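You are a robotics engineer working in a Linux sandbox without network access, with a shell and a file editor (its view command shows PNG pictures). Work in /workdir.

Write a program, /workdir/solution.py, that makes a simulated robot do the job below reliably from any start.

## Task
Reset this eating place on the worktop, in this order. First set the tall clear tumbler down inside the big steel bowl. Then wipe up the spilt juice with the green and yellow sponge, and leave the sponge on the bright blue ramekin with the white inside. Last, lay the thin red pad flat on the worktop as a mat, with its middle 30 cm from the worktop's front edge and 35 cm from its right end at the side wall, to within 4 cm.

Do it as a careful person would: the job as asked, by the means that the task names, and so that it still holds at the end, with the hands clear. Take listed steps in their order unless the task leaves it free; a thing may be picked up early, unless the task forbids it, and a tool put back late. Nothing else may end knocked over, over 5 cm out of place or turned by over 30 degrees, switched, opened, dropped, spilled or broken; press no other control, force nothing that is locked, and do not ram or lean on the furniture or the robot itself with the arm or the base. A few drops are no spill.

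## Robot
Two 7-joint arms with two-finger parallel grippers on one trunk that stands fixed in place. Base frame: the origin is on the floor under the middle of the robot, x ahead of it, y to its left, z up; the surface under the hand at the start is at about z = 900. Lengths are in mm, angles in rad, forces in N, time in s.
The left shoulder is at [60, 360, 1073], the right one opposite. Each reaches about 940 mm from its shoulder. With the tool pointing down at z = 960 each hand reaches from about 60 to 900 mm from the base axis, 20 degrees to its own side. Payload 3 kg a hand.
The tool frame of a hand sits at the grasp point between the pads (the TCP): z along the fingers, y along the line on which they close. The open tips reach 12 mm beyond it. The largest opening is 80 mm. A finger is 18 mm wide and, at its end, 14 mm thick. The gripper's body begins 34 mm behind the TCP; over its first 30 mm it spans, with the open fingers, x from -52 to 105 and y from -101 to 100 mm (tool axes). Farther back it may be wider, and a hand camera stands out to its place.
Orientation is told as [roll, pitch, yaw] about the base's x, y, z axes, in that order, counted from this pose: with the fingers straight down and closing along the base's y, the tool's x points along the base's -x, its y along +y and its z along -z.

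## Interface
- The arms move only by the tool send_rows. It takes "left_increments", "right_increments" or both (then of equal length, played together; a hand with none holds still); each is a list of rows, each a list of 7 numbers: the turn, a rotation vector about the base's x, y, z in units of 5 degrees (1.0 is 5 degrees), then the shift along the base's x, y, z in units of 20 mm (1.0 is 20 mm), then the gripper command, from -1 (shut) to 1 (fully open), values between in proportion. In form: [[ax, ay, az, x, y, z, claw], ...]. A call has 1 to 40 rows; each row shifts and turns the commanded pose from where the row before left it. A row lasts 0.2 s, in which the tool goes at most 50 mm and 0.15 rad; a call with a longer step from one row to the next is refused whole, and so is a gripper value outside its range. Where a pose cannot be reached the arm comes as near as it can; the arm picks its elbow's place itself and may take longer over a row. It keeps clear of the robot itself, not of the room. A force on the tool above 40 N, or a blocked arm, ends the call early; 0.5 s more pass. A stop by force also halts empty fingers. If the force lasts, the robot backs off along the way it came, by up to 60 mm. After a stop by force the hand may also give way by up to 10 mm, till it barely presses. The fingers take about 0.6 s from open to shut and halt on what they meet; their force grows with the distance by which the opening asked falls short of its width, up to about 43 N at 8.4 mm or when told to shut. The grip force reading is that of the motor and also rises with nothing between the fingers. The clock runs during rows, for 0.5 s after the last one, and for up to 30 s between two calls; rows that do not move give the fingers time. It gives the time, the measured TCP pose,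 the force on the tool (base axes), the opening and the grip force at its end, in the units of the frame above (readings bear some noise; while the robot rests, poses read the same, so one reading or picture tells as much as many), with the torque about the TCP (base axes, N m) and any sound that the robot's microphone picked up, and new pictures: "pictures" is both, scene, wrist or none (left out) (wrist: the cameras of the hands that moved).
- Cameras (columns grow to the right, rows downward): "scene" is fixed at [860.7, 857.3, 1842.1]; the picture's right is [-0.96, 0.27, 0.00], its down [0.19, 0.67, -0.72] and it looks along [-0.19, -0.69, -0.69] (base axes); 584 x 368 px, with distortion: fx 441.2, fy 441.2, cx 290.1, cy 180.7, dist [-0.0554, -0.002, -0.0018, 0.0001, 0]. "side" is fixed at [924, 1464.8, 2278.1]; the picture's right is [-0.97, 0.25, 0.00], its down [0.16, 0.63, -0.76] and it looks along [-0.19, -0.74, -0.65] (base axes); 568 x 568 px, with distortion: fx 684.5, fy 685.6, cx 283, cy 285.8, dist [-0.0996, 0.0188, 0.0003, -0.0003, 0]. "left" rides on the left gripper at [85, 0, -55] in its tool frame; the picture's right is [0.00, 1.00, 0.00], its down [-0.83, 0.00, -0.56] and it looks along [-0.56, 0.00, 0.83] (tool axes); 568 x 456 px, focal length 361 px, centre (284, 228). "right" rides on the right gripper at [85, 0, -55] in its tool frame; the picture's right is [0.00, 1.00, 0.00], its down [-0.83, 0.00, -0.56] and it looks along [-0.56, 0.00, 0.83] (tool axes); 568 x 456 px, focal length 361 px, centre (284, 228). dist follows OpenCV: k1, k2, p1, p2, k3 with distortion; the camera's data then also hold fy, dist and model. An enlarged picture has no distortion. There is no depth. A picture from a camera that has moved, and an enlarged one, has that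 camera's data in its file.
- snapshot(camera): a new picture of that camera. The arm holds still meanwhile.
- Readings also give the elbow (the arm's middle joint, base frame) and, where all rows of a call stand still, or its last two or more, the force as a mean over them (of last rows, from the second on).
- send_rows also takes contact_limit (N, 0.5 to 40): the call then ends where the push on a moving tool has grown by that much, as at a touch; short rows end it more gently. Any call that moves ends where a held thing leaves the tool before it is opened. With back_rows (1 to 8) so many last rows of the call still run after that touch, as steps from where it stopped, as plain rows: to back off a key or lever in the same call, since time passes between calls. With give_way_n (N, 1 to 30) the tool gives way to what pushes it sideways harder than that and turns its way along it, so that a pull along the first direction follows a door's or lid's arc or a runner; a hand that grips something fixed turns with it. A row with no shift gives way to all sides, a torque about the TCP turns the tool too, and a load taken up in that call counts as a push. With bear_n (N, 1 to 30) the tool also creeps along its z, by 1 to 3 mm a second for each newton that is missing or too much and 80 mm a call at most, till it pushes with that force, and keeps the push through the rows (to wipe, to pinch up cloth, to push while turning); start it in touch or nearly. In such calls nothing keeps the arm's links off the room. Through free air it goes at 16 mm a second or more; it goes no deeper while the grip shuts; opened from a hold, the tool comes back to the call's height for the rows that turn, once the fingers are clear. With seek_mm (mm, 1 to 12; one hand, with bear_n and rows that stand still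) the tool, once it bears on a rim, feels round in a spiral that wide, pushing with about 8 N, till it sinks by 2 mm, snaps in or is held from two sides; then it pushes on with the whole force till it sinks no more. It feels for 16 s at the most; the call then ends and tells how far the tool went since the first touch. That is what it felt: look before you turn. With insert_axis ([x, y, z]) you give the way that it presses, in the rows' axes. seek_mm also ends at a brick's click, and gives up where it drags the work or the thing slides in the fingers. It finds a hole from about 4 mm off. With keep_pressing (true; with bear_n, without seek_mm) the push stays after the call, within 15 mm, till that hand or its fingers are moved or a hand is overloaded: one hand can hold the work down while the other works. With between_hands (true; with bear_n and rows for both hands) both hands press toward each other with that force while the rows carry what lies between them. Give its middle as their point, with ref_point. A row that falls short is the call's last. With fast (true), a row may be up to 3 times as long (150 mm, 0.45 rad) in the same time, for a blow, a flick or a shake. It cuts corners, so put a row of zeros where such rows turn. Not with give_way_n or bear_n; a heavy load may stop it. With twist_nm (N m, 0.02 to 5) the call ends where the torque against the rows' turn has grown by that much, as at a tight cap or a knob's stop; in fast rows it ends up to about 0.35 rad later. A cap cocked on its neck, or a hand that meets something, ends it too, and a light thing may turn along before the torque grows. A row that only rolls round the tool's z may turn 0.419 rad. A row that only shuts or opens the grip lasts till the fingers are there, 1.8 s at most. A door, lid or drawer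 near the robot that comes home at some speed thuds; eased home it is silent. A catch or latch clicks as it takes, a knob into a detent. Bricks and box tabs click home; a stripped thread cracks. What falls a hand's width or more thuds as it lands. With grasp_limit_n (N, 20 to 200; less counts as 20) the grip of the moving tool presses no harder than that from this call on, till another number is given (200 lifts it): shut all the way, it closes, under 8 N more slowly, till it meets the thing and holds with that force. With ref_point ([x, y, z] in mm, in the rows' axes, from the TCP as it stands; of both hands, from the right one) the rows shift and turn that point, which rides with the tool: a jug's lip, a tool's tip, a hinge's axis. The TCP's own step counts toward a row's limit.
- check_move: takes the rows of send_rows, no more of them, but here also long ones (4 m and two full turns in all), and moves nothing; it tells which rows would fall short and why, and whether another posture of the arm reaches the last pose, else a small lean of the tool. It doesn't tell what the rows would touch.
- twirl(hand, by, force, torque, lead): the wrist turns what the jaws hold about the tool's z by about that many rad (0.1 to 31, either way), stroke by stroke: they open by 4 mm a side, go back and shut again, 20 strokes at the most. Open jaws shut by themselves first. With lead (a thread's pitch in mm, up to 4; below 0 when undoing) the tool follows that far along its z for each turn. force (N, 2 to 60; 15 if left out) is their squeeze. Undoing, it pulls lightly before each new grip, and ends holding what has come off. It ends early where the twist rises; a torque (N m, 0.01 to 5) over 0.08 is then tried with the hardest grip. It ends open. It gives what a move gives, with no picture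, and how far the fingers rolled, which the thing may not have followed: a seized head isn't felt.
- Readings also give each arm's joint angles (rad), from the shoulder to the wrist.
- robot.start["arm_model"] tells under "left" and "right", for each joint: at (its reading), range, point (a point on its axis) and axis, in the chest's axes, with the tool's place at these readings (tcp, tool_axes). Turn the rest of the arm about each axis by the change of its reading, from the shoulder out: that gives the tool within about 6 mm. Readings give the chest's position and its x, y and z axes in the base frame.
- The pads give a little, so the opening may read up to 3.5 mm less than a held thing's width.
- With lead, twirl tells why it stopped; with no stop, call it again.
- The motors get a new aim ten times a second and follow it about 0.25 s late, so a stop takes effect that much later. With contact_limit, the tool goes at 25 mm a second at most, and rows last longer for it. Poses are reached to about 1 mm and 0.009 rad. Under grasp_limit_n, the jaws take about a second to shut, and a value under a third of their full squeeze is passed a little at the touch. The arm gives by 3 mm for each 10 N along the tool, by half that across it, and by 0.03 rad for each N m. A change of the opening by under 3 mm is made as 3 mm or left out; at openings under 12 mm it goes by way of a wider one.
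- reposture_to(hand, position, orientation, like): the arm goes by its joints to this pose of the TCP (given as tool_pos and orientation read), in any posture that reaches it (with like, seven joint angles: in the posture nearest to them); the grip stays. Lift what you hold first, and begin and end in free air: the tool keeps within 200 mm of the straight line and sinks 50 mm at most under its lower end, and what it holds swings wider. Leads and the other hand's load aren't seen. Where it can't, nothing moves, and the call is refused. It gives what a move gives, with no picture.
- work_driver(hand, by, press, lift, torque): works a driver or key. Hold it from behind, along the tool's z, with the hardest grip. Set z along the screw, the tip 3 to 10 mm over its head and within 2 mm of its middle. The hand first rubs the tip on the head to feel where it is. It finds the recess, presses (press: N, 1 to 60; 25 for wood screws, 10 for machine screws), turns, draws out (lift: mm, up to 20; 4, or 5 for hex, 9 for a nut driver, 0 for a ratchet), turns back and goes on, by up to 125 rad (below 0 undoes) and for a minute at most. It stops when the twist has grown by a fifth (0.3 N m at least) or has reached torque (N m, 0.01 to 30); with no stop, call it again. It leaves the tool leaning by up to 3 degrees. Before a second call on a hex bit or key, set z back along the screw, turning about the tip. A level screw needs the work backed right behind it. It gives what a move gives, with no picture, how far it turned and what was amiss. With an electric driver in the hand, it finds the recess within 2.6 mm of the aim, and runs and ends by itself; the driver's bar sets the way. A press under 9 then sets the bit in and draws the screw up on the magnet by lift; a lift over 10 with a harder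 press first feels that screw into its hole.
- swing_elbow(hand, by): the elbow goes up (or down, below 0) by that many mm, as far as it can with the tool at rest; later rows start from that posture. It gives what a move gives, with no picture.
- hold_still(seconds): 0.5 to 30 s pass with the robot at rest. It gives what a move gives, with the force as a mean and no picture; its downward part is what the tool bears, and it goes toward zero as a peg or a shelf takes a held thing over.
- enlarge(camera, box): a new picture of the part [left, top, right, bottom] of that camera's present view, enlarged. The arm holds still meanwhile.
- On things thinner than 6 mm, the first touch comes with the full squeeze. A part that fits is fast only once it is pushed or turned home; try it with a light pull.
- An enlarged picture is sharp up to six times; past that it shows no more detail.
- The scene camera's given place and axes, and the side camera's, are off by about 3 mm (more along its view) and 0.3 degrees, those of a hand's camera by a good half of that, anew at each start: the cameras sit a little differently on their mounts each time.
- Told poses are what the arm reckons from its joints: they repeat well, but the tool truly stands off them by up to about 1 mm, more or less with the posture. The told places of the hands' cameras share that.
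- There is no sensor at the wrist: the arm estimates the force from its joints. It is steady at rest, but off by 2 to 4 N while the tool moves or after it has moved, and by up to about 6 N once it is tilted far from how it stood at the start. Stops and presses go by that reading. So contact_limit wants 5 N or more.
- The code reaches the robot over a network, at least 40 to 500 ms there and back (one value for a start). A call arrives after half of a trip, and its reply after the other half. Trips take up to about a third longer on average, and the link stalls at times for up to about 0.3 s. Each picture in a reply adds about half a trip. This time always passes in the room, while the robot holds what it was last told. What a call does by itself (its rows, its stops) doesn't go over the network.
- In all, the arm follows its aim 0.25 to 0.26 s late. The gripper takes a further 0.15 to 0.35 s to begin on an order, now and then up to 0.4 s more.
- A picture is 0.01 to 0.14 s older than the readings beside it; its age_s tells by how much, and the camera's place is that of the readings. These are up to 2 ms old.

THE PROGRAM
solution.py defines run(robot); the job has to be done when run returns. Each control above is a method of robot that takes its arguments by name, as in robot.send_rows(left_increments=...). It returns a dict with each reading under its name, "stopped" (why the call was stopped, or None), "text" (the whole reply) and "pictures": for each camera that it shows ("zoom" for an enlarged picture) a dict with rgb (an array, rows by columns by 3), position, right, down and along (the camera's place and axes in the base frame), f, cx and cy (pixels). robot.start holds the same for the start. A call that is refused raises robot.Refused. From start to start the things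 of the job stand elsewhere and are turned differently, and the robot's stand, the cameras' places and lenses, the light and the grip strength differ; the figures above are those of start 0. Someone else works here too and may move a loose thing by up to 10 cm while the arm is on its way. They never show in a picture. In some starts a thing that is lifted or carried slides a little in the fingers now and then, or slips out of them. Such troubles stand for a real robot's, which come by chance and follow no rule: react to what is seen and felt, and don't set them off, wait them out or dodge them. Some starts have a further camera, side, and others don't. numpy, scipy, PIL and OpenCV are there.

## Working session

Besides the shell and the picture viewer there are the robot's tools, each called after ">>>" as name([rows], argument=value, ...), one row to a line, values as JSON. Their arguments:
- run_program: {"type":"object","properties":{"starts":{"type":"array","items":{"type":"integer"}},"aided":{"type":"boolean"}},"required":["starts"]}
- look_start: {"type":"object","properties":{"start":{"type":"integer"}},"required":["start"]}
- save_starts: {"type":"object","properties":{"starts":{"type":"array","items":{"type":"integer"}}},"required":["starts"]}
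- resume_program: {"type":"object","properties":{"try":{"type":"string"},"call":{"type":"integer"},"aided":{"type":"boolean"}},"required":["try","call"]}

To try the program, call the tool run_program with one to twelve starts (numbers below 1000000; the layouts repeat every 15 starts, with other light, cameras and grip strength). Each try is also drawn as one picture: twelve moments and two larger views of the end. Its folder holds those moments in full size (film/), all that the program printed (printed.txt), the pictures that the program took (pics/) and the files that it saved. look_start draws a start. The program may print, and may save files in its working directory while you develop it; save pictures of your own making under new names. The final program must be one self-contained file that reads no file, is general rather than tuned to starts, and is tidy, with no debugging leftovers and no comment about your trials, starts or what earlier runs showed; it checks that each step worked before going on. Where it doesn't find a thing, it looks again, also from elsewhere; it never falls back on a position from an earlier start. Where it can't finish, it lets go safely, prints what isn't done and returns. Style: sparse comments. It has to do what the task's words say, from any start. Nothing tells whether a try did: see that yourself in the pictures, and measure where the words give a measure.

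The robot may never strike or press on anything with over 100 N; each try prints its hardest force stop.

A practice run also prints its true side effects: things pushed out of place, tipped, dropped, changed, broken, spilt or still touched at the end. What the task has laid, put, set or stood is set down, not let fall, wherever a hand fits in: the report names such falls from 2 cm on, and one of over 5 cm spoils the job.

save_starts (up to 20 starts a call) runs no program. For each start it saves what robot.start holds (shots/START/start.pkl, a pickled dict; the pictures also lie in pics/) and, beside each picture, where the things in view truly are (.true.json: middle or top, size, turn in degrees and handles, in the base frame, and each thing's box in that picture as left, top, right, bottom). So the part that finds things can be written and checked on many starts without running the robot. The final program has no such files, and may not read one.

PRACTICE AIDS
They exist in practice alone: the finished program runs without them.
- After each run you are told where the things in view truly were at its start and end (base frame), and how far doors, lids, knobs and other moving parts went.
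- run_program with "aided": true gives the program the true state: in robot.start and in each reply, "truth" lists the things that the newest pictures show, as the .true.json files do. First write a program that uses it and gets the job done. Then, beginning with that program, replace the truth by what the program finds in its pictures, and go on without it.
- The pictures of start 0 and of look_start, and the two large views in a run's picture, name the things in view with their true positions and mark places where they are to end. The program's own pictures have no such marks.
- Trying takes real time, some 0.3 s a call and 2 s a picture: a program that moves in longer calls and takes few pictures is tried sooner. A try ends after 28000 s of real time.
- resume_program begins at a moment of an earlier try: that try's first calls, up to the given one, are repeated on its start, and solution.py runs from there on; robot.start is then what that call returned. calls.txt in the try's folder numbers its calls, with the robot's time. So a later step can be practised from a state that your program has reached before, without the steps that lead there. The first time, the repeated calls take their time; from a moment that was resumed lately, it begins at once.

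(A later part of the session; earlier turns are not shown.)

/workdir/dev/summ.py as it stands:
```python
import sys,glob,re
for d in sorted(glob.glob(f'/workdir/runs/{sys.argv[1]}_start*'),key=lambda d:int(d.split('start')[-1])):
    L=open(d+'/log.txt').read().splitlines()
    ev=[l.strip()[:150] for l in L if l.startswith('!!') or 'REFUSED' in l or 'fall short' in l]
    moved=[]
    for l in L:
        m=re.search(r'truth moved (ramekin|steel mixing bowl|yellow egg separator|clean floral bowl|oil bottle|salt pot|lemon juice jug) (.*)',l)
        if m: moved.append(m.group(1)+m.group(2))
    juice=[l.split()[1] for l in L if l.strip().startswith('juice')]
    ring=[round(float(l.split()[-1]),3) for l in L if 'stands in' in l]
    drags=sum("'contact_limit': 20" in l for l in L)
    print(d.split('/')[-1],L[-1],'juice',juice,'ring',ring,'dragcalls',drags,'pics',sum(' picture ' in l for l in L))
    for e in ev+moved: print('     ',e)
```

```bash
cd /workdir; python3 dev/summ.py 021; cat runs/021_start114/log.txt | cut -c1-260 | tail -80
```

```text
021_start105 elbow min y -360.1 juice ['1609', '0'] ring [0.088] dragcalls 3 pics 25
021_start106 elbow min y -379.0 juice ['1477', '0'] ring [0.022] dragcalls 3 pics 24
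      !! stopped in row 28 (right hand): the force on the tool passed its limit at 40 N (the readings are from after the stop); the commanded pose is now th
      yellow egg separator[720.0, 138.0, 944.0] -> [722.0, 145.0, 944.0] tilt 0
021_start107 elbow min y -368.0 juice ['1461', '0'] ring [0.075] dragcalls 2 pics 24
021_start108 elbow min y -404.9 juice ['1573', '0'] ring [0.1] dragcalls 3 pics 22
021_start109 elbow min y -388.1 juice ['1402', '0'] ring [0.07] dragcalls 3 pics 22
      yellow egg separator[770.0, 138.0, 944.0] -> [776.0, 144.0, 946.0] tilt 3
021_start110 elbow min y -371.9 juice ['1566', '0'] ring [0.076] dragcalls 3 pics 24
021_start111 elbow min y -369.9 juice ['1432', '0'] ring [0.09] dragcalls 3 pics 22
021_start112 elbow min y -354.9 juice ['1457', '0'] ring [0.079] dragcalls 3 pics 25
      !! stopped in row 4 (right hand): the held thing left the tool; the commanded pose is now the measured one
021_start113 elbow min y -368.9 juice ['1567', '0'] ring [0.074] dragcalls 4 pics 24
      yellow egg separator[720.0, 138.0, 944.0] -> [721.0, 143.0, 944.0] tilt 0
021_start114 elbow min y -376.0 juice ['1464', '0'] ring [0.101] dragcalls 0 pics 22
      99 check 13 right hand would fall short: row 5, 6, 7, 8, 9, 10, 11, 12, 13 (row 5: joint 2, 7 at its end (1 is at the shoulder); short by 10.0 mm and 
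      100 check 14 right hand would fall short: row 5, 6, 7, 8, 9, 10, 11, 12, 13, 14 (row 5: joint 2, 7 at its end (1 is at the shoulder); short by 12.0 mm
      101 check 20 right hand would fall short: row 4, 5, 6, 7, 8, 9, 10, 11, 12, 13 (row 4: joint 2, 7 at its end (1 is at the shoulder); short by 1.0 mm a
      102 check 12 right hand would fall short: row 6, 7, 8, 9, 10, 11, 12 (row 6: joint 2, 7 at its end (1 is at the shoulder); short by 18.0 mm and 0.192 
      103 check 16 right hand would fall short: row 5, 6, 7, 8, 9, 10, 11, 12, 13, 14, 15, 16 (row 5: joint 2, 7 at its end (1 is at the shoulder); short by
      104 check 22 right hand would fall short: row 4, 5, 6, 7, 8, 9, 10, 11, 12, 13 (row 4: joint 2, 7 at its end (1 is at the shoulder); short by 1.0 mm a
      105 check 12 right hand would fall short: row 6, 7, 8, 9, 10, 11, 12 (row 6: joint 2, 7 at its end (1 is at the shoulder); short by 34.0 mm and 0.279 
      106 check 17 right hand would fall short: row 5, 6, 7, 8, 9, 10, 11, 12, 13, 14, 15, 16, 17 (row 5: joint 2, 7 at its end (1 is at the shoulder); shor
      107 check 12 right hand would fall short: row 6, 7, 8, 9, 10, 11, 12 (row 6: joint 2, 7 at its end (1 is at the shoulder); short by 18.0 mm and 0.192 
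      108 check 19 right hand would fall short: row 5, 6, 7, 8, 9, 10, 11, 12, 13 (row 5: joint 2, 7 at its end (1 is at the shoulder); short by 9.0 mm and 
      109 check 13 right hand would fall short: row 5, 6, 7, 8, 9, 10, 11, 12, 13 (row 5: joint 2, 7 at its end (1 is at the shoulder); short by 10.0 mm and
      110 check 13 right hand would fall short: row 5, 6, 7, 8, 9, 10, 11, 12, 13 (row 5: joint 2, 7 at its end (1 is at the shoulder); short by 10.0 mm and
      111 check 18 right hand would fall short: row 5, 6, 7, 8, 9, 10, 11, 12, 13, 14, 15, 16, 17, 18 (row 5: joint 2, 7 at its end (1 is at the shoulder); 
      112 check 16 right hand would fall short: row 5, 6, 7, 8, 9, 10, 11, 12, 13, 14, 15, 16 (row 5: joint 2, 7 at its end (1 is at the shoulder); short by
      113 check 14 right hand would fall short: row 5, 6, 7, 8, 9, 10, 11, 12, 13, 14 (row 5: joint 2, 7 at its end (1 is at the shoulder); short by 12.0 mm
      !! there is no clear way for the hand
      130 check 10 right hand would fall short: row 3, 4, 5, 6, 7, 8, 9, 10 (row 3: joint 2, 7 at its end (1 is at the shoulder); short by 40.0 mm and 0.192
      131 check 11 right hand would fall short: row 3, 4, 5, 6, 7, 8, 9, 10, 11 (row 3: joint 2, 7 at its end (1 is at the shoulder); short by 27.0 mm and 0
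      132 check 19 right hand would fall short: row 3, 4, 5, 6, 7, 8, 9, 10, 11 (row 3: joint 2, 7 at its end (1 is at the shoulder); short by 7.0 mm and 0.
      133 check 13 right hand would fall short: row 3, 4, 5, 6, 7, 8, 9, 10, 11, 12, 13 (row 3: joint 2, 7 at its end (1 is at the shoulder); short by 14.0 
      134 check 20 right hand would fall short: row 3, 4, 5, 6, 7, 8, 9, 10, 11 (row 3: joint 2, 7 at its end (1 is at the shoulder); short by 6.0 mm and 0.
      135 check 14 right hand would fall short: row 3, 4, 5, 6, 7, 8, 9, 10, 11, 12, 13, 14 (row 3: joint 2, 7 at its end (1 is at the shoulder); short by 1
      136 check 11 right hand would fall short: row 3, 4, 5, 6, 7, 8, 9, 10, 11 (row 3: joint 2, 7 at its end (1 is at the shoulder); short by 31.0 mm and 0
      137 check 15 right hand would fall short: row 3, 4, 5, 6, 7, 8, 9, 10, 11, 12, 13, 14, 15 (row 3: joint 2, 7 at its end (1 is at the shoulder); short 
      138 check 10 right hand would fall short: row 3, 4, 5, 6, 7, 8, 9, 10 (row 3: joint 2, 7 at its end (1 is at the shoulder); short by 40.0 mm and 0.192
      139 check 15 right hand would fall short: row 3, 4, 5, 6, 7, 8, 9, 10, 11, 12, 13, 14, 15 (row 3: joint 2, 7 at its end (1 is at the shoulder); short 
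      140 check 17 right hand would fall short: row 3, 4, 5, 6, 7, 8, 9, 10, 11 (row 3: joint 2, 7 at its end (1 is at the shoulder); short by 10.0 mm and 0
      141 check 11 right hand would fall short: row 3, 4, 5, 6, 7, 8, 9, 10, 11 (row 3: joint 2, 7 at its end (1 is at the shoulder); short by 27.0 mm and 0
      142 check 11 right hand would fall short: row 3, 4, 5, 6, 7, 8, 9, 10, 11 (row 3: joint 2, 7 at its end (1 is at the shoulder); short by 27.0 mm and 0
      143 check 16 right hand would fall short: row 3, 4, 5, 6, 7, 8, 9, 10, 11, 12, 13, 14, 15, 16 (row 3: joint 2, 7 at its end (1 is at the shoulder); sh
      144 check 13 right hand would fall short: row 3, 4, 5, 6, 7, 8, 9, 10, 11, 12, 13 (row 3: joint 2, 7 at its end (1 is at the shoulder); short by 14.0 
      !! there is no clear way for the hand
      150 check 10 right hand would fall short: row 3, 4, 5, 6, 7, 8, 9, 10 (row 3: joint 2, 7 at its end (1 is at the shoulder); short by 42.0 mm and 0.175
      151 check 11 right hand would fall short: row 3, 4, 5, 6, 7, 8, 9, 10, 11 (row 3: joint 2, 7 at its end (1 is at the shoulder); short by 30.0 mm and 0
      152 check 19 right hand would fall short: row 3, 4, 5, 6, 7, 8, 9, 10, 11 (row 3: joint 2, 7 at its end (1 is at the shoulder); short by 8.0 mm and 0.
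      153 check 13 right hand would fall short: row 3, 4, 5, 6, 7, 8, 9, 10, 11, 12, 13 (row 3: joint 2, 7 at its end (1 is at the shoulder); short by 16.0 
      154 check 20 right hand would fall short: row 3, 4, 5, 6, 7, 8, 9, 10, 11 (row 3: joint 2, 7 at its end (1 is at the shoulder); short by 7.0 mm and 0.
      155 check 14 right hand would fall short: row 3, 4, 5, 6, 7, 8, 9, 10, 11, 12, 13, 14 (row 3: joint 2, 7 at its end (1 is at the shoulder); short by 1
      156 check 11 right hand would fall short: row 3, 4, 5, 6, 7, 8, 9, 10, 11 (row 3: joint 2, 7 at its end (1 is at the shoulder); short by 34.0 mm and 0
      157 check 15 right hand would fall short: row 3, 4, 5, 6, 7, 8, 9, 10, 11, 12, 13, 14, 15 (row 3: joint 2, 7 at its end (1 is at the shoulder); short 
      158 check 10 right hand would fall short: row 3, 4, 5, 6, 7, 8, 9, 10 (row 3: joint 2, 7 at its end (1 is at the shoulder); short by 42.0 mm and 0.175
      159 check 15 right hand would fall short: row 3, 4, 5, 6, 7, 8, 9, 10, 11, 12, 13, 14, 15 (row 3: joint 2, 7 at its end (1 is at the shoulder); short 
      160 check 17 right hand would fall short: row 3, 4, 5, 6, 7, 8, 9, 10, 11 (row 3: joint 2, 7 at its end (1 is at the shoulder); short by 11.0 mm and 0
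      161 check 11 right hand would fall short: row 3, 4, 5, 6, 7, 8, 9, 10, 11 (row 3: joint 2, 7 at its end (1 is at the shoulder); short by 30.0 mm and 0
      162 check 11 right hand would fall short: row 3, 4, 5, 6, 7, 8, 9, 10, 11 (row 3: joint 2, 7 at its end (1 is at the shoulder); short by 30.0 mm and 0
      163 check 16 right hand would fall short: row 3, 4, 5, 6, 7, 8, 9, 10, 11, 12, 13, 14, 15, 16 (row 3: joint 2, 7 at its end (1 is at the shoulder); sh
      164 check 13 right hand would fall short: row 3, 4, 5, 6, 7, 8, 9, 10, 11, 12, 13 (row 3: joint 2, 7 at its end (1 is at the shoulder); short by 16.0 
      !! there is no clear way for the hand
      170 check 10 right hand would fall short: row 3, 4, 5, 6, 7, 8, 9, 10 (row 3: joint 2, 7 at its end (1 is at the shoulder); short by 41.0 mm and 0.175
      171 check 11 right hand would fall short: row 3, 4, 5, 6, 7, 8, 9, 10, 11 (row 3: joint 2, 7 at its end (1 is at the shoulder); short by 30.0 mm and 0
      172 check 19 right hand would fall short: row 3, 4, 5, 6, 7, 8, 9, 10, 11 (row 3: joint 2, 7 at its end (1 is at the shoulder); short by 8.0 mm and 0.
      173 check 13 right hand would fall short: row 3, 4, 5, 6, 7, 8, 9, 10, 11, 12, 13 (row 3: joint 2, 7 at its end (1 is at the shoulder); short by 16.0 
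      174 check 20 right hand would fall short: row 3, 4, 5, 6, 7, 8, 9, 10, 11 (row 3: joint 2, 7 at its end (1 is at the shoulder); short by 6.0 mm and 0.
      175 check 14 right hand would fall short: row 3, 4, 5, 6, 7, 8, 9, 10, 11, 12, 13, 14 (row 3: joint 2, 7 at its end (1 is at the shoulder); short by 1
      176 check 11 right hand would fall short: row 3, 4, 5, 6, 7, 8, 9, 10, 11 (row 3: joint 2, 7 at its end (1 is at the shoulder); short by 34.0 mm and 0
      177 check 15 right hand would fall short: row 3, 4, 5, 6, 7, 8, 9, 10, 11, 12, 13, 14, 15 (row 3: joint 2, 7 at its end (1 is at the shoulder); short 
      178 check 10 right hand would fall short: row 3, 4, 5, 6, 7, 8, 9, 10 (row 3: joint 2, 7 at its end (1 is at the shoulder); short by 41.0 mm and 0.175
      179 check 15 right hand would fall short: row 3, 4, 5, 6, 7, 8, 9, 10, 11, 12, 13, 14, 15 (row 3: joint 2, 7 at its end (1 is at the shoulder); short 
      180 check 17 right hand would fall short: row 3, 4, 5, 6, 7, 8, 9, 10, 11 (row 3: joint 2, 7 at its end (1 is at the shoulder); short by 11.0 mm and 0
      181 check 11 right hand would fall short: row 3, 4, 5, 6, 7, 8, 9, 10, 11 (row 3: joint 2, 7 at its end (1 is at the shoulder); short by 30.0 mm and 0
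      182 check 11 right hand would fall short: row 3, 4, 5, 6, 7, 8, 9, 10, 11 (row 3: joint 2, 7 at its end (1 is at the shoulder); short by 30.0 mm and 0
      183 check 16 right hand would fall short: row 3, 4, 5, 6, 7, 8, 9, 10, 11, 12, 13, 14, 15, 16 (row 3: joint 2, 7 at its end (1 is at the shoulder); sh
      184 check 13 right hand would fall short: row 3, 4, 5, 6, 7, 8, 9, 10, 11, 12, 13 (row 3: joint 2, 7 at its end (1 is at the shoulder); short by 16.0 
      !! there is no clear way for the hand
      190 check 10 right hand would fall short: row 3, 4, 5, 6, 7, 8, 9, 10 (row 3: joint 2, 7 at its end (1 is at the shoulder); short by 41.0 mm and 0.175
      191 check 11 right hand would fall short: row 3, 4, 5, 6, 7, 8, 9, 10, 11 (row 3: joint 2, 7 at its end (1 is at the shoulder); short by 30.0 mm and 0
      192 check 19 right hand would fall short: row 3, 4, 5, 6, 7, 8, 9, 10, 11 (row 3: joint 2, 7 at its end (1 is at the shoulder); short by 8.0 mm and 0.
      193 check 13 right hand would fall short: row 3, 4, 5, 6, 7, 8, 9, 10, 11, 12, 13 (row 3: joint 2, 7 at its end (1 is at the shoulder); short by 16.0 
      194 check 20 right hand would fall short: row 3, 4, 5, 6, 7, 8, 9, 10, 11 (row 3: joint 2, 7 at its end (1 is at the shoulder); short by 6.0 mm and 0.
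      195 check 14 right hand would fall short: row 3, 4, 5, 6, 7, 8, 9, 10, 11, 12, 13, 14 (row 3: joint 2, 7 at its end (1 is at the shoulder); short by 1
      196 check 11 right hand would fall short: row 3, 4, 5, 6, 7, 8, 9, 10, 11 (row 3: joint 2, 7 at its end (1 is at the shoulder); short by 34.0 mm and 0
      197 check 15 right hand would fall short: row 3, 4, 5, 6, 7, 8, 9, 10, 11, 12, 13, 14, 15 (row 3: joint 2, 7 at its end (1 is at the shoulder); short 
      198 check 10 right hand would fall short: row 3, 4, 5, 6, 7, 8, 9, 10 (row 3: joint 2, 7 at its end (1 is at the shoulder); short by 41.0 mm and 0.175
      199 check 15 right hand would fall short: row 3, 4, 5, 6, 7, 8, 9, 10, 11, 12, 13, 14, 15 (row 3: joint 2, 7 at its end (1 is at the shoulder); short 
      200 check 17 right hand would fall short: row 3, 4, 5, 6, 7, 8, 9, 10, 11 (row 3: joint 2, 7 at its end (1 is at the shoulder); short by 11.0 mm and 0
      201 check 11 right hand would fall short: row 3, 4, 5, 6, 7, 8, 9, 10, 11 (row 3: joint 2, 7 at its end (1 is at the shoulder); short by 30.0 mm and 0
      202 check 11 right hand would fall short: row 3, 4, 5, 6, 7, 8, 9, 10, 11 (row 3: joint 2, 7 at its end (1 is at the shoulder); short by 30.0 mm and 0
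      203 check 16 right hand would fall short: row 3, 4, 5, 6, 7, 8, 9, 10, 11, 12, 13, 14, 15, 16 (row 3: joint 2, 7 at its end (1 is at the shoulder); sh
      204 check 13 right hand would fall short: row 3, 4, 5, 6, 7, 8, 9, 10, 11, 12, 13 (row 3: joint 2, 7 at its end (1 is at the shoulder); short by 16.0 
      !! there is no clear way for the hand
      !! the arm fell short
      !! the arm fell short
      !! the arm fell short
      !! the arm fell short
      !! the arm fell short
021_start115 elbow min y -375.0 juice ['1485', '0'] ring [0.096] dragcalls 3 pics 26
      yellow egg separator[770.0, 138.0, 944.0] -> [771.0, 139.0, 949.0] tilt 10
      yellow egg separator[771.0, 139.0, 949.0] -> [770.0, 138.0, 944.0] tilt 0
021_start116 elbow min y -377.1 juice ['1402', '0'] ring [0.044] dragcalls 3 pics 25
      !! stopped in row 4 (right hand): the held thing left the tool; the commanded pose is now the measured one
159 check 15 right hand would fall short: row 3, 4, 5, 6, 7, 8, 9, 10, 11, 12, 13, 14, 15 (row 3: joint 2, 7 at its end (1 is at the shoulder); short by 12.0 mm and 0.262 rad; another posture of the arm reaches th
160 check 17 right hand would fall short: row 3, 4, 5, 6, 7, 8, 9, 10, 11 (row 3: joint 2, 7 at its end (1 is at the shoulder); short by 11.0 mm and 0.367 rad; another posture of the arm reaches the last pose)
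161 check 11 right hand would fall short: row 3, 4, 5, 6, 7, 8, 9, 10, 11 (row 3: joint 2, 7 at its end (1 is at the shoulder); short by 30.0 mm and 0.262 rad; another posture of the arm reaches the last pose)
162 check 11 right hand would fall short: row 3, 4, 5, 6, 7, 8, 9, 10, 11 (row 3: joint 2, 7 at its end (1 is at the shoulder); short by 30.0 mm and 0.262 rad; another posture of the arm reaches the last pose)
163 check 16 right hand would fall short: row 3, 4, 5, 6, 7, 8, 9, 10, 11, 12, 13, 14, 15, 16 (row 3: joint 2, 7 at its end (1 is at the shoulder); short by 7.0 mm and 0.279 rad; another posture of the arm reaches
164 check 13 right hand would fall short: row 3, 4, 5, 6, 7, 8, 9, 10, 11, 12, 13 (row 3: joint 2, 7 at its end (1 is at the shoulder); short by 16.0 mm and 0.244 rad; another posture of the arm reaches the last p
      choose 3456 None 0.4s
!! there is no clear way for the hand
165 t=245.3 r rows 1 {} [529.8, -461.2, 1189.7] [  0.  -0. 172.] F [0.3, 0.7, -0.3] w 79.9 gf 0.1 el [340.0, -193.2, 1089.8] q3 0.677  
166 t=246.5 repo right [529.8, -461.2, 1189.7] el [340.0, -193.2, 1089.8] q3 0.677 
== lay the pad in its place
167 t=247.7 r rows 1 {} [529.7, -461.3, 1188.6] [ -0.  -0. 172.] F [0.4, 0.7, 0.5] w 79.9 gf 0.0 el [339.9, -193.0, 1088.9] q3 0.681  
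168 t=248.9 repo right [529.8, -461.1, 1188.7] el [339.9, -193.0, 1088.9] q3 0.679 
169 picture v21
      look ('pad',) pad[-1.2  2. ] 0.5s
170 check 10 right hand would fall short: row 3, 4, 5, 6, 7, 8, 9, 10 (row 3: joint 2, 7 at its end (1 is at the shoulder); short by 41.0 mm and 0.175 rad; another posture of the arm reaches the last pose)
171 check 11 right hand would fall short: row 3, 4, 5, 6, 7, 8, 9, 10, 11 (row 3: joint 2, 7 at its end (1 is at the shoulder); short by 30.0 mm and 0.262 rad; another posture of the arm reaches the last pose)
172 check 19 right hand would fall short: row 3, 4, 5, 6, 7, 8, 9, 10, 11 (row 3: joint 2, 7 at its end (1 is at the shoulder); short by 8.0 mm and 0.349 rad; another posture of the arm reaches the last pose)
173 check 13 right hand would fall short: row 3, 4, 5, 6, 7, 8, 9, 10, 11, 12, 13 (row 3: joint 2, 7 at its end (1 is at the shoulder); short by 16.0 mm and 0.244 rad; another posture of the arm reaches the last p
174 check 20 right hand would fall short: row 3, 4, 5, 6, 7, 8, 9, 10, 11 (row 3: joint 2, 7 at its end (1 is at the shoulder); short by 6.0 mm and 0.367 rad; another posture of the arm reaches the last pose)
175 check 14 right hand would fall short: row 3, 4, 5, 6, 7, 8, 9, 10, 11, 12, 13, 14 (row 3: joint 2, 7 at its end (1 is at the shoulder); short by 11.0 mm and 0.297 rad; another posture of the arm reaches the la
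176 check 11 right hand would fall short: row 3, 4, 5, 6, 7, 8, 9, 10, 11 (row 3: joint 2, 7 at its end (1 is at the shoulder); short by 34.0 mm and 0.157 rad; another posture of the arm reaches the last pose)
177 check 15 right hand would fall short: row 3, 4, 5, 6, 7, 8, 9, 10, 11, 12, 13, 14, 15 (row 3: joint 2, 7 at its end (1 is at the shoulder); short by 8.0 mm and 0.332 rad; another posture of the arm reaches the
178 check 10 right hand would fall short: row 3, 4, 5, 6, 7, 8, 9, 10 (row 3: joint 2, 7 at its end (1 is at the shoulder); short by 41.0 mm and 0.175 rad; another posture of the arm reaches the last pose)
179 check 15 right hand would fall short: row 3, 4, 5, 6, 7, 8, 9, 10, 11, 12, 13, 14, 15 (row 3: joint 2, 7 at its end (1 is at the shoulder); short by 11.0 mm and 0.262 rad; another posture of the arm reaches th
180 check 17 right hand would fall short: row 3, 4, 5, 6, 7, 8, 9, 10, 11 (row 3: joint 2, 7 at its end (1 is at the shoulder); short by 11.0 mm and 0.367 rad; another posture of the arm reaches the last pose)
181 check 11 right hand would fall short: row 3, 4, 5, 6, 7, 8, 9, 10, 11 (row 3: joint 2, 7 at its end (1 is at the shoulder); short by 30.0 mm and 0.262 rad; another posture of the arm reaches the last pose)
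182 check 11 right hand would fall short: row 3, 4, 5, 6, 7, 8, 9, 10, 11 (row 3: joint 2, 7 at its end (1 is at the shoulder); short by 30.0 mm and 0.262 rad; another posture of the arm reaches the last pose)
183 check 16 right hand would fall short: row 3, 4, 5, 6, 7, 8, 9, 10, 11, 12, 13, 14, 15, 16 (row 3: joint 2, 7 at its end (1 is at the shoulder); short by 7.0 mm and 0.279 rad; another posture of the arm reaches
184 check 13 right hand would fall short: row 3, 4, 5, 6, 7, 8, 9, 10, 11, 12, 13 (row 3: joint 2, 7 at its end (1 is at the shoulder); short by 16.0 mm and 0.244 rad; another posture of the arm reaches the last p
      choose 3456 None 0.4s
!! there is no clear way for the hand
185 t=259.9 r rows 1 {} [529.8, -461.1, 1188.7] [ -0.  -0. 172.] F [0.4, 0.7, 0.5] w 79.9 gf 0.1 el [339.9, -193.0, 1088.9] q3 0.679  
186 t=261.2 repo right [529.8, -461.1, 1188.7] el [339.9, -193.0, 1088.9] q3 0.679 
== lay the pad in its place
187 t=262.5 r rows 1 {} [529.8, -461.1, 1188.7] [ -0.  -0. 172.] F [0.5, 0.7, 0.4] w 79.9 gf 0.0 el [339.9, -193.0, 1088.9] q3 0.679  
188 t=263.7 repo right [529.8, -461.1, 1188.7] el [339.9, -193.0, 1088.9] q3 0.679 
189 picture v22
      look ('pad',) pad[-1.2  1.9] 0.6s
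190 check 10 right hand would fall short: row 3, 4, 5, 6, 7, 8, 9, 10 (row 3: joint 2, 7 at its end (1 is at the shoulder); short by 41.0 mm and 0.175 rad; another posture of the arm reaches the last pose)
191 check 11 right hand would fall short: row 3, 4, 5, 6, 7, 8, 9, 10, 11 (row 3: joint 2, 7 at its end (1 is at the shoulder); short by 30.0 mm and 0.262 rad; another posture of the arm reaches the last pose)
192 check 19 right hand would fall short: row 3, 4, 5, 6, 7, 8, 9, 10, 11 (row 3: joint 2, 7 at its end (1 is at the shoulder); short by 8.0 mm and 0.349 rad; another posture of the arm reaches the last pose)
193 check 13 right hand would fall short: row 3, 4, 5, 6, 7, 8, 9, 10, 11, 12, 13 (row 3: joint 2, 7 at its end (1 is at the shoulder); short by 16.0 mm and 0.244 rad; another posture of the arm reaches the last p
194 check 20 right hand would fall short: row 3, 4, 5, 6, 7, 8, 9, 10, 11 (row 3: joint 2, 7 at its end (1 is at the shoulder); short by 6.0 mm and 0.367 rad; another posture of the arm reaches the last pose)
195 check 14 right hand would fall short: row 3, 4, 5, 6, 7, 8, 9, 10, 11, 12, 13, 14 (row 3: joint 2, 7 at its end (1 is at the shoulder); short by 11.0 mm and 0.297 rad; another posture of the arm reaches the la
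196 check 11 right hand would fall short: row 3, 4, 5, 6, 7, 8, 9, 10, 11 (row 3: joint 2, 7 at its end (1 is at the shoulder); short by 34.0 mm and 0.157 rad; another posture of the arm reaches the last pose)
197 check 15 right hand would fall short: row 3, 4, 5, 6, 7, 8, 9, 10, 11, 12, 13, 14, 15 (row 3: joint 2, 7 at its end (1 is at the shoulder); short by 8.0 mm and 0.332 rad; another posture of the arm reaches the
198 check 10 right hand would fall short: row 3, 4, 5, 6, 7, 8, 9, 10 (row 3: joint 2, 7 at its end (1 is at the shoulder); short by 41.0 mm and 0.175 rad; another posture of the arm reaches the last pose)
199 check 15 right hand would fall short: row 3, 4, 5, 6, 7, 8, 9, 10, 11, 12, 13, 14, 15 (row 3: joint 2, 7 at its end (1 is at the shoulder); short by 11.0 mm and 0.262 rad; another posture of the arm reaches th
200 check 17 right hand would fall short: row 3, 4, 5, 6, 7, 8, 9, 10, 11 (row 3: joint 2, 7 at its end (1 is at the shoulder); short by 11.0 mm and 0.367 rad; another posture of the arm reaches the last pose)
201 check 11 right hand would fall short: row 3, 4, 5, 6, 7, 8, 9, 10, 11 (row 3: joint 2, 7 at its end (1 is at the shoulder); short by 30.0 mm and 0.262 rad; another posture of the arm reaches the last pose)
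202 check 11 right hand would fall short: row 3, 4, 5, 6, 7, 8, 9, 10, 11 (row 3: joint 2, 7 at its end (1 is at the shoulder); short by 30.0 mm and 0.262 rad; another posture of the arm reaches the last pose)
203 check 16 right hand would fall short: row 3, 4, 5, 6, 7, 8, 9, 10, 11, 12, 13, 14, 15, 16 (row 3: joint 2, 7 at its end (1 is at the shoulder); short by 7.0 mm and 0.279 rad; another posture of the arm reaches
204 check 13 right hand would fall short: row 3, 4, 5, 6, 7, 8, 9, 10, 11, 12, 13 (row 3: joint 2, 7 at its end (1 is at the shoulder); short by 16.0 mm and 0.244 rad; another posture of the arm reaches the last p
      choose 3456 None 0.3s
!! there is no clear way for the hand
== take the hand clear
205 t=275.1 r rows 9 {} [529.3, -460.2, 1189.1] [ -0.  -0. 172.] F [0.9, 0.4, 0.5] w 79.9 gf 0.1 el [339.9, -192.1, 1088.9] q3 0.679  
!! the arm fell short
206 t=276.4 r rows 1 {} [529.3, -460.2, 1189.1] [ -0.  -0. 172.] F [0.9, 0.4, 0.5] w 79.9 gf 0.1 el [339.9, -192.1, 1088.9] q3 0.679  
207 t=277.6 repo right [529.3, -460.2, 1189.1] el [339.9, -192.1, 1088.9] q3 0.679 
== take the hand clear
208 t=279.1 r rows 9 {} [527.6, -460.3, 1190.1] [ -0.  -0. 172.] F [1.0, 0.4, -0.2] w 79.9 gf 0.0 el [339.0, -191.9, 1089.9] q3 0.677  
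!! the arm fell short
209 t=280.4 r rows 1 {} [527.7, -460.4, 1190.0] [ -0.  -0. 172.] F [1.1, 0.5, -0.1] w 79.9 gf 0.0 el [339.0, -191.9, 1089.9] q3 0.677  
210 t=281.6 repo right [527.7, -460.4, 1190.0] el [339.0, -191.9, 1089.9] q3 0.677 
== take the hand clear
211 t=283.2 r rows 9 {} [527.7, -460.4, 1190.9] [ -0.  -0. 172.] F [0.8, 0.5, -0.2] w 79.9 gf 0.0 el [339.0, -192.0, 1091.0] q3 0.677  
!! the arm fell short
212 t=284.4 r rows 1 {} [527.7, -460.5, 1190.8] [ -0.  -0. 172.] F [0.8, 0.5, -0.2] w 79.9 gf 0.0 el [339.0, -192.0, 1091.0] q3 0.677  
213 t=285.6 repo right [527.7, -460.5, 1190.8] el [339.0, -192.0, 1091.0] q3 0.677 
== take the hand clear
214 t=287.4 r rows 9 {} [526.4, -460.0, 1191.8] [ -0.  -0. 171.] F [1.3, 0.6, -0.1] w 79.9 gf 0.0 el [339.0, -192.0, 1091.0] q3 0.674  
!! the arm fell short
215 t=288.5 r rows 1 {} [526.4, -459.9, 1191.9] [ -0.  -0. 171.] F [1.3, 0.4, -0.1] w 79.9 gf 0.1 el [339.0, -192.0, 1091.0] q3 0.674  
216 t=289.7 repo right [526.4, -459.9, 1191.8] el [339.0, -192.0, 1091.0] q3 0.674 
== take the hand clear
217 t=291.2 r rows 9 {} [524.9, -459.8, 1193.0] [ -0.  -0. 171.] F [1.3, 0.8, -0.2] w 79.9 gf 0.1 el [341.1, -194.1, 1088.9] q3 0.661  
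!! the arm fell short
elbow min y -376.0
```

```bash
cd /workdir; cat dev/p0_head.py dev/p1_see.py
```

```text
"""Reset an eating place: tumbler into the bowl, wipe the juice, sponge onto the ramekin, pad to its place.

Lengths are in mm, angles in degrees. A hand's pose is [x, y, z, lean_x, lean_y, yaw]: the lean is the
level direction in which the fingers point, times their angle from straight down.
"""
import heapq
from contextlib import suppress
from functools import cache, cached_property
from itertools import dropwhile, pairwise, product
from typing import NamedTuple

import cv2
import numpy as np
from scipy import ndimage
from scipy.spatial import KDTree
from scipy.spatial.transform import Rotation

TOP = 900.0
MAT_FROM_FRONT, MAT_FROM_WALL = 300.0, 350.0

# Round things, as radii at heights over the foot.
TUMBLER = np.array([[27.0, 0], [34.5, 118]])
RAMEKIN = np.array([[42.0, 0], [44.5, 46]])
BOWL = np.array([[48.0, 0], [72, 20], [92, 50], [105, 85], [110.5, 106]])
ROUND = {"tumbler": TUMBLER, "ramekin": RAMEKIN, "bowl": BOWL}
BOWL_FLOOR = 4.0
RIM = TOP + RAMEKIN[-1, 1]
GLASS = np.array([70.0, 70, 118])
SPONGE = np.array([90.0, 60, 32])
PAD = np.array([150.0, 100, 9])

SHOULDER = np.array([60.0, -360, 1073])
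REACH = 708.0
OPEN, SPONGE_OPENING, DRAG_OPENING = 80.0, 34.0, 20.0
TIPS_OVER_FOOT = 12.5
CRUISE = TOP + 245
CLUTTER_TOP = TOP + 58
FEW_DROPS = 12
CAMERA = np.array([85.0, 0, -55])
SIGHTS = np.array([[-0.454, 0, 0.891], [-0.26, 0, 0.966], [-0.213, -0.449, 0.868]])
LEFT_PARK = np.array([380.0, 430, 1330, 0, 0, -45])
SURVEY = np.array([[520.0, -260, 1340, -15, 0, 0], [540, -20, 1320, -10, 0, 0], [600, -330, 1260, 0, 0, 0],
                   [430, -340, 1300, -12, 0, 0], [600, -160, 1340, 0, 0, 90], [560, 30, 1300, 0, 0, 0]])


class Setback(Exception):
    pass


class Slab(NamedTuple):
    """A box that lies level: its middle, the bearing of its length, its size and the height of its foot."""
    xy: np.ndarray
    yaw: float
    size: np.ndarray
    foot: float = TOP

    def local(self, points):
        d = np.asarray(points)[..., :2] - self.xy
        return np.stack([d @ unit(self.yaw), d @ unit(self.yaw + 90)], -1)

    def solid(self):
        a, b, c = self.size
        points = box_points((-a / 2, a / 2), (-b / 2, b / 2), (self.foot, self.foot + c))
        return at_height(self.xy + points[:, :2] @ unit(self.yaw + np.array([0, 90])), points[:, 2])

    def corners(self):
        signs = np.array([[1, 1], [1, -1], [-1, -1], [-1, 1]])
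        return self.xy + signs * self.size[:2] / 2 @ np.array([unit(self.yaw), unit(self.yaw + 90)])


class Worktop(NamedTuple):
    """The front edge and the side wall, as inward normals and offsets."""
    normals: np.ndarray
    offsets: np.ndarray

    def inset(self, points):
        return np.asarray(points)[..., :2] @ self.normals.T - self.offsets

    def place(self, from_front, from_wall):
        return np.linalg.solve(self.normals, self.offsets + [from_front, from_wall])


def unit(angle):
    return np.stack([np.cos(np.radians(angle)), np.sin(np.radians(angle))], -1)


def bearing(v):
    return np.degrees(np.arctan2(v[..., 1], v[..., 0]))


def length(v):
    return np.linalg.norm(v, axis=-1)


def at_height(xy, z):
    xy = np.asarray(xy, float)
    return np.concatenate([xy, np.broadcast_to(z, xy.shape[:-1])[..., None]], -1)


def middle_of(thing):
    return thing.xy if isinstance(thing, Slab) else np.atleast_2d(thing).mean(0)


def grid(low, high, step):
    xs, ys = (np.arange(a, b + step / 2, step) for a, b in zip(low, high))
    return np.stack(np.meshgrid(xs, ys, indexing="ij"), -1)


# ---------------------------------------------------------------- seeing

class View:
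    """A picture with its camera. Colours are log ratios to green, counted from the worktop's colour."""

    def __init__(self, picture, white=None, hidden=()):
        self.place = np.array(picture["position"], float)
        self.axes = np.array([picture[k] for k in ("right", "down", "along")], float)
        self.focal = np.array([picture["f"], picture.get("fy", picture["f"])])
        self.centre = np.array([picture["cx"], picture["cy"]])
        rgb = np.ascontiguousarray(picture["rgb"])
        self.shape = rgb.shape[:2]
        if picture.get("dist") is not None:
            lens = np.diag([*self.focal, 1.0])
            lens[:2, 2] = self.centre
            rgb = cv2.undistort(rgb, lens, np.array(picture["dist"], float))
        log = np.log(cv2.GaussianBlur(rgb.astype(np.float32), (0, 0), 0.9) + 10)
        self.light = np.log(cv2.GaussianBlur(rgb.mean(2, dtype=np.float32), (0, 0), 0.9) + 25)
        colour = log[..., ::2] - log[..., 1:2]
        if white is None:
            white = np.median(colour[self.light > np.median(self.light)], axis=0)
        self.white = white
        self.warm, self.cold = np.moveaxis(colour - white, 2, 0)
        self.free = np.ones(self.shape, np.float32)
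        for solid in hidden:
            cv2.fillConvexPoly(self.free, cv2.convexHull(self.pixels(solid).round().astype(np.int32)), 0)
        self.free = cv2.erode(self.free, np.ones((11, 11)))

    def pixels(self, points):
        d = (points - self.place) @ self.axes.T
        return self.centre + self.focal * d[..., :2] / np.maximum(d[..., 2:], 1)

    def on_plane(self, pixels, z):
        ray = at_height((pixels - self.centre) / self.focal, 1.0) @ self.axes
        return self.place[:2] + ray[..., :2] * (z - self.place[2]) / np.minimum(ray[..., 2:], -0.01)

    def sample(self, image, pixels):
        flat = pixels.reshape(-1, pixels.shape[-2], 2).astype(np.float32)
        image = image.astype(np.float32, copy=False)
        parts = [cv2.remap(image, flat[i:i + 30000], None, cv2.INTER_LINEAR) for i in range(0, len(flat), 30000)]
        return np.concatenate(parts).reshape(pixels.shape[:-1] + image.shape[2:])

    def sees(self, points):
        return self.sample(self.free, self.pixels(points)) > 0.99

    def blobs(self, mask, least=40):
        labels, count = ndimage.label(ndimage.binary_opening(mask) & (self.free > 0))
        found = [np.argwhere(labels == k + 1)[:, ::-1] for k in np.flatnonzero(np.bincount(labels.ravel())[1:] >= least)]
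        return sorted(found, key=len, reverse=True)

    @cached_property
    def red(self):
        return (self.warm > 0.42) & (self.cold > -0.15)

    @cached_property
    def green(self):
        return (self.warm < -0.18) & (self.cold < 0.02)

    @cached_property
    def yellow(self):
        return (self.cold < -0.38) & (self.warm > -0.18)

    @cached_property
    def blue(self):
        return self.cold - self.warm > 0.45

    @cached_property
    def juice(self):
        return (self.warm > 0.1) & (self.warm < 0.35) & (self.cold < -0.12) & (self.cold > -0.45)

    @cached_property
    def edges(self):
        """The direction of the brightness slope as a doubled angle, so that faint edges count as strong ones do."""
        gx, gy = (cv2.Sobel(self.light, cv2.CV_32F, *order) for order in ((1, 0), (0, 1)))
        power = gx * gx + gy * gy
        field = np.dstack([gx * gx - gy * gy, 2 * gx * gy])
        field *= (self.free / (power + 2 * np.median(power) + 1e-5))[..., None]
        return {blur: cv2.GaussianBlur(field, (0, 0), blur) for blur in (1.0, 2.0)}


def outline(view, xy, profile, foot, count):
    """Points on the rim, foot and sides of round things standing at xy, and their directions."""
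    (r0, _), (r1, height) = profile[0], profile[-1]
    angles = np.arange(count) * 360 / count
    ring = np.broadcast_to(unit(angles), (len(xy), count, 2))
    round_about = np.broadcast_to(at_height(unit(angles + 90), 0.0), (len(xy), count, 3))
    middle = xy[:, None]
    parts = {"rim": (at_height(middle + r1 * ring, foot + height), round_about),
             "foot": (at_height(middle + r0 * ring, foot + 2), round_about)}
    to_camera = view.place[:2] - xy
    cone = r0 + (r1 - r0) * (view.place[2] - foot) / height
    spread = np.degrees(np.arccos(np.minimum(cone / np.maximum(length(to_camera), 1), 1)))
    out = unit(bearing(to_camera)[:, None] + spread[:, None] * np.resize([1, -1], count))
    up = np.linspace(0.1, 0.95, count)
    parts["side"] = (at_height(middle + (r0 + (r1 - r0) * up)[:, None] * out, foot + height * up),
                     at_height((r1 - r0) / height * out, 1.0))
    return parts, spread > 25


def edge_match(view, blur, points, directions):
    pixels = view.pixels(points)
    along = view.pixels(points + directions) - pixels
    du, dv = np.moveaxis(along / np.maximum(length(along), 1e-6)[..., None], -1, 0)
    seen = view.sample(view.edges[blur], pixels)
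    return seen[..., 0] * (dv * dv - du * du) - seen[..., 1] * 2 * du * dv


def search(score, low, high, step, keep=6):
    """The best place in a box by score(places, blur), coarse to fine, and its score."""
    places = grid(low, high, step)
    coarse = score(places.reshape(-1, 2), 2.0).reshape(places.shape[:2])
    peaks = coarse == ndimage.maximum_filter(coarse, 7)
    best, best_score = None, -np.inf
    for xy in places[peaks][np.argsort(-coarse[peaks])[:keep]]:
        for span, fine in ((1.5 * step, step / 4), (step / 3, step / 12)):
            near = grid(xy - span, xy + span, fine).reshape(-1, 2)
            scores = score(near, 1.0)
            xy = near[scores.argmax()]
        if scores.max() > best_score:
            best, best_score = xy, scores.max()
    return best, best_score


def mean_seen(view, points, values, least=0.5):
    """The mean over the points in view, marked down where fewer than the least part of them are."""
    seen = view.sees(points)
    return (values * seen).sum(1) / np.maximum(seen.sum(1), least * seen.shape[1])


def fit_tumbler(view, low, high, foot=TOP):
    solid = (np.hypot(view.warm, view.cold) > 0.3) * view.free

    def score(xy, blur):
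        parts, has_sides = outline(view, xy, TUMBLER, foot, int(72 / blur))
        match = {name: mean_seen(view, part[0], edge_match(view, blur, *part), 0.7) for name, part in parts.items()}
        side = np.where(has_sides, match["side"], match["rim"])
        coloured = view.sample(solid, view.pixels(parts["foot"][0])).mean(1)
        each = np.array([match["rim"], match["foot"], side])
        return (each.mean(0) + each.min(0)) / 2 - coloured / 2

    return search(score, low, high, 4.0)


def find_tumbler(view, low, high):
    xy, score = fit_tumbler(view, low, high)
    return xy if score > 0.33 else None


def glass_ring(view, bowl):
    """How clearly a tumbler's rim shows, from close above, as a pale ring in the bowl's smooth shading."""
    radius, height = TUMBLER[-1]
    ring = unit(np.arange(0, 360, 5))
    places = grid(bowl - 24, bowl + 24, 1.0).reshape(-1, 1, 2)
    rings = (at_height(places + (radius + out) * ring, TOP + BOWL_FLOOR + height) for out in (-6.5, -2, 2.5, 7))
    inside, rim, near, far = (view.sample(view.light, view.pixels(points)) for points in rings)
    return np.median(rim - near - np.maximum(inside - rim, near - far), axis=1).max()


def fit_bowl(view):
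    steel = ((view.cold > 0.04) & (np.abs(view.warm) < 0.15)) * view.free
    radius, height = BOWL[-1]
    angles = np.arange(0, 360, 5)

    def score(xy, blur):
        rim, inside = (at_height(xy[:, None] + r * unit(angles), TOP + height - 2) for r in (radius - 1, radius - 20))
        match = mean_seen(view, rim, edge_match(view, blur, rim, at_height(unit(angles + 90), 0.0)))
        return match * (0.5 + 0.5 * mean_seen(view, inside, view.sample(steel, view.pixels(inside))))

    return search(score, [380, -200], [860, 460], 4.0)


def find_bowl(view):
    xy, score = fit_bowl(view)
    return xy if score > 0.5 else None


def fit_ramekin(view):
    """The ramekin, by its rim, the blue outside that faces the camera and the pale mouth."""
    radius, height = RAMEKIN[-1]
    blue = view.blue * view.free

    def score(xy, blur):
        soft = cv2.GaussianBlur(blue, (0, 0), 2 * blur)
        to_camera = bearing(view.place[:2] - xy)[:, None]
        out = unit(to_camera + np.tile(np.linspace(-55, 55, 12), 4))
        wall = at_height(xy[:, None] + (radius - 1) * out, TOP + np.repeat([8, 18, 28, 38], 12))
        ring = unit(np.arange(0, 360, 10))
        mouth = at_height(xy[:, None] + (radius - 9) * ring, TOP + height)
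        apron = at_height(xy[:, None] + (radius + 6) * out[:, :12], TOP)
        wall, mouth, apron = (view.sample(soft, view.pixels(p)).mean(1) for p in (wall, mouth, apron))
        rim = outline(view, xy, RAMEKIN, TOP, 48)[0]["rim"]
        return (wall - mouth - apron + mean_seen(view, rim[0], edge_match(view, blur, *rim), 0.6)) / 2

    found = []
    for blob in view.blobs(view.blue)[:3]:
        guess = np.median(view.on_plane(blob, TOP + height / 2), axis=0)
        found.append(search(score, guess - 70, guess + 70, 4.0, keep=2))
    return max(found, key=lambda f: f[1], default=(None, 0.0))


def find_ramekin(view):
    xy, score = fit_ramekin(view)
    return xy if score > 0.38 else None


def find_clutter(view, near):
    """Points of the yellow utensils that reach up to the ramekin's rim."""
    by_sponge = ndimage.binary_dilation(view.green, iterations=3)
    blobs = [blob for blob in view.blobs(view.yellow & (view.cold < -0.6)) if not by_sponge[blob[:, 1], blob[:, 0]].any()]
    points = view.on_plane(np.concatenate([np.empty((0, 2)), *blobs]), CLUTTER_TOP)
    return 4 * np.round(points[length(points - near) < 130] / 4)


def fit_rectangle(view, blob, z):
    points = view.on_plane(blob, z).astype(np.float32)
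    middle, size, yaw = cv2.minAreaRect(points)
    if size[0] < size[1]:
        size, yaw = size[::-1], yaw + 90
    return np.array(middle), yaw, np.array(size)


def find_pad(view):
    for blob in view.blobs(view.red, 200):
        xy, yaw, size = fit_rectangle(view, blob, TOP + PAD[2] - 2)
        pad = Slab(xy, yaw, PAD)
        if np.abs(size - PAD[:2]).max() < 14 and view.sees(at_height(pad.corners(), TOP + PAD[2])).sum() >= 3:
            return pad
    return None


def wet_map(view, low, high):
    """A grid of places on the worktop, and which of them have the juice's colour."""
    places = grid(low, high, 2.0)
    fringe = ndimage.binary_dilation(view.red | view.green | view.blue | (view.cold < -0.6), iterations=5)
    wet = view.sample(view.juice * view.free * ~fringe, view.pixels(at_height(places, TOP))) > 0.5
    return places, ndimage.binary_opening(wet, np.ones((2, 2)))


def find_spill(view, worktop):
    places, wet = wet_map(view, worktop.place(10, 10), worktop.place(520, 680))
    labels = ndimage.label(wet)[0]
    largest = labels == 1 + np.bincount(labels.ravel(), minlength=2)[1:].argmax()
    whole = largest.sum() > 150 and view.sees(at_height(places[ndimage.binary_dilation(largest, iterations=3)], TOP)).all()
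    return places[largest] if whole else None


def find_line(view, inward, offsets, span, contrast):
    """The innermost strong line on the worktop, as its normal's bearing and its offset along that normal."""
    angles = inward + np.arange(-6, 6.1, 0.5)
    scores = []
    for angle in angles:
        points = at_height(offsets[:, None, None] * unit(angle) + span[:, None] * unit(angle + 90), TOP)
        seen = ndimage.minimum_filter1d(view.sees(points), 17, axis=0, mode="constant")
        strength = np.tanh(contrast(view.sample(view.light, view.pixels(points))))
        scores.append((strength * seen).sum(1) / np.maximum(seen.sum(1), len(span) / 2))
    scores = np.array(scores)
    best = scores.max(0)
    lines = np.flatnonzero((best == ndimage.maximum_filter1d(best, 25)) & (best > max(0.5, 0.75 * best.max())))
    return (angles[scores[:, lines[-1]].argmax()], offsets[lines[-1]]) if len(lines) else None


def find_worktop(view):
    def step(light):
        return (np.roll(light, -2, 0) - np.roll(light, 2, 0)) / 0.25

    def crease(light):
        return (np.minimum(np.roll(light, -8, 0), np.roll(light, 8, 0)) - light) / 0.1

    front = find_line(view, 0, np.arange(250, 700, 2.0), np.arange(-480, 0, 6.0), step)
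    wall = front and find_line(view, 90, np.arange(-850, -400, 2.0), -front[1] - np.arange(20, 420, 6.0), crease)
    return wall and Worktop(unit(np.array([front[0], wall[0]])), np.array([front[1], wall[1]]))


def find_sponge(view, ramekin):
    """The sponge by its upper layer, green or yellow, on the ramekin or on the worktop."""
    for (mask, thick), foot in product(((view.green, 6), (view.yellow, 26)), (RIM, TOP)):
        for blob in view.blobs(mask, 150):
            z = foot + SPONGE[2] - thick / 2
            xy, yaw, size = fit_rectangle(view, blob, z)
            sponge = Slab(xy, yaw, SPONGE, foot)
            sides = thick * np.abs(sponge.local(view.place)) / (view.place[2] - z)
            borne = foot == TOP or ramekin is not None and length(xy - ramekin) < 40
            if borne and np.abs(size - sides - SPONGE[:2] - 2).max() < 6:
                return sponge
    return None
```

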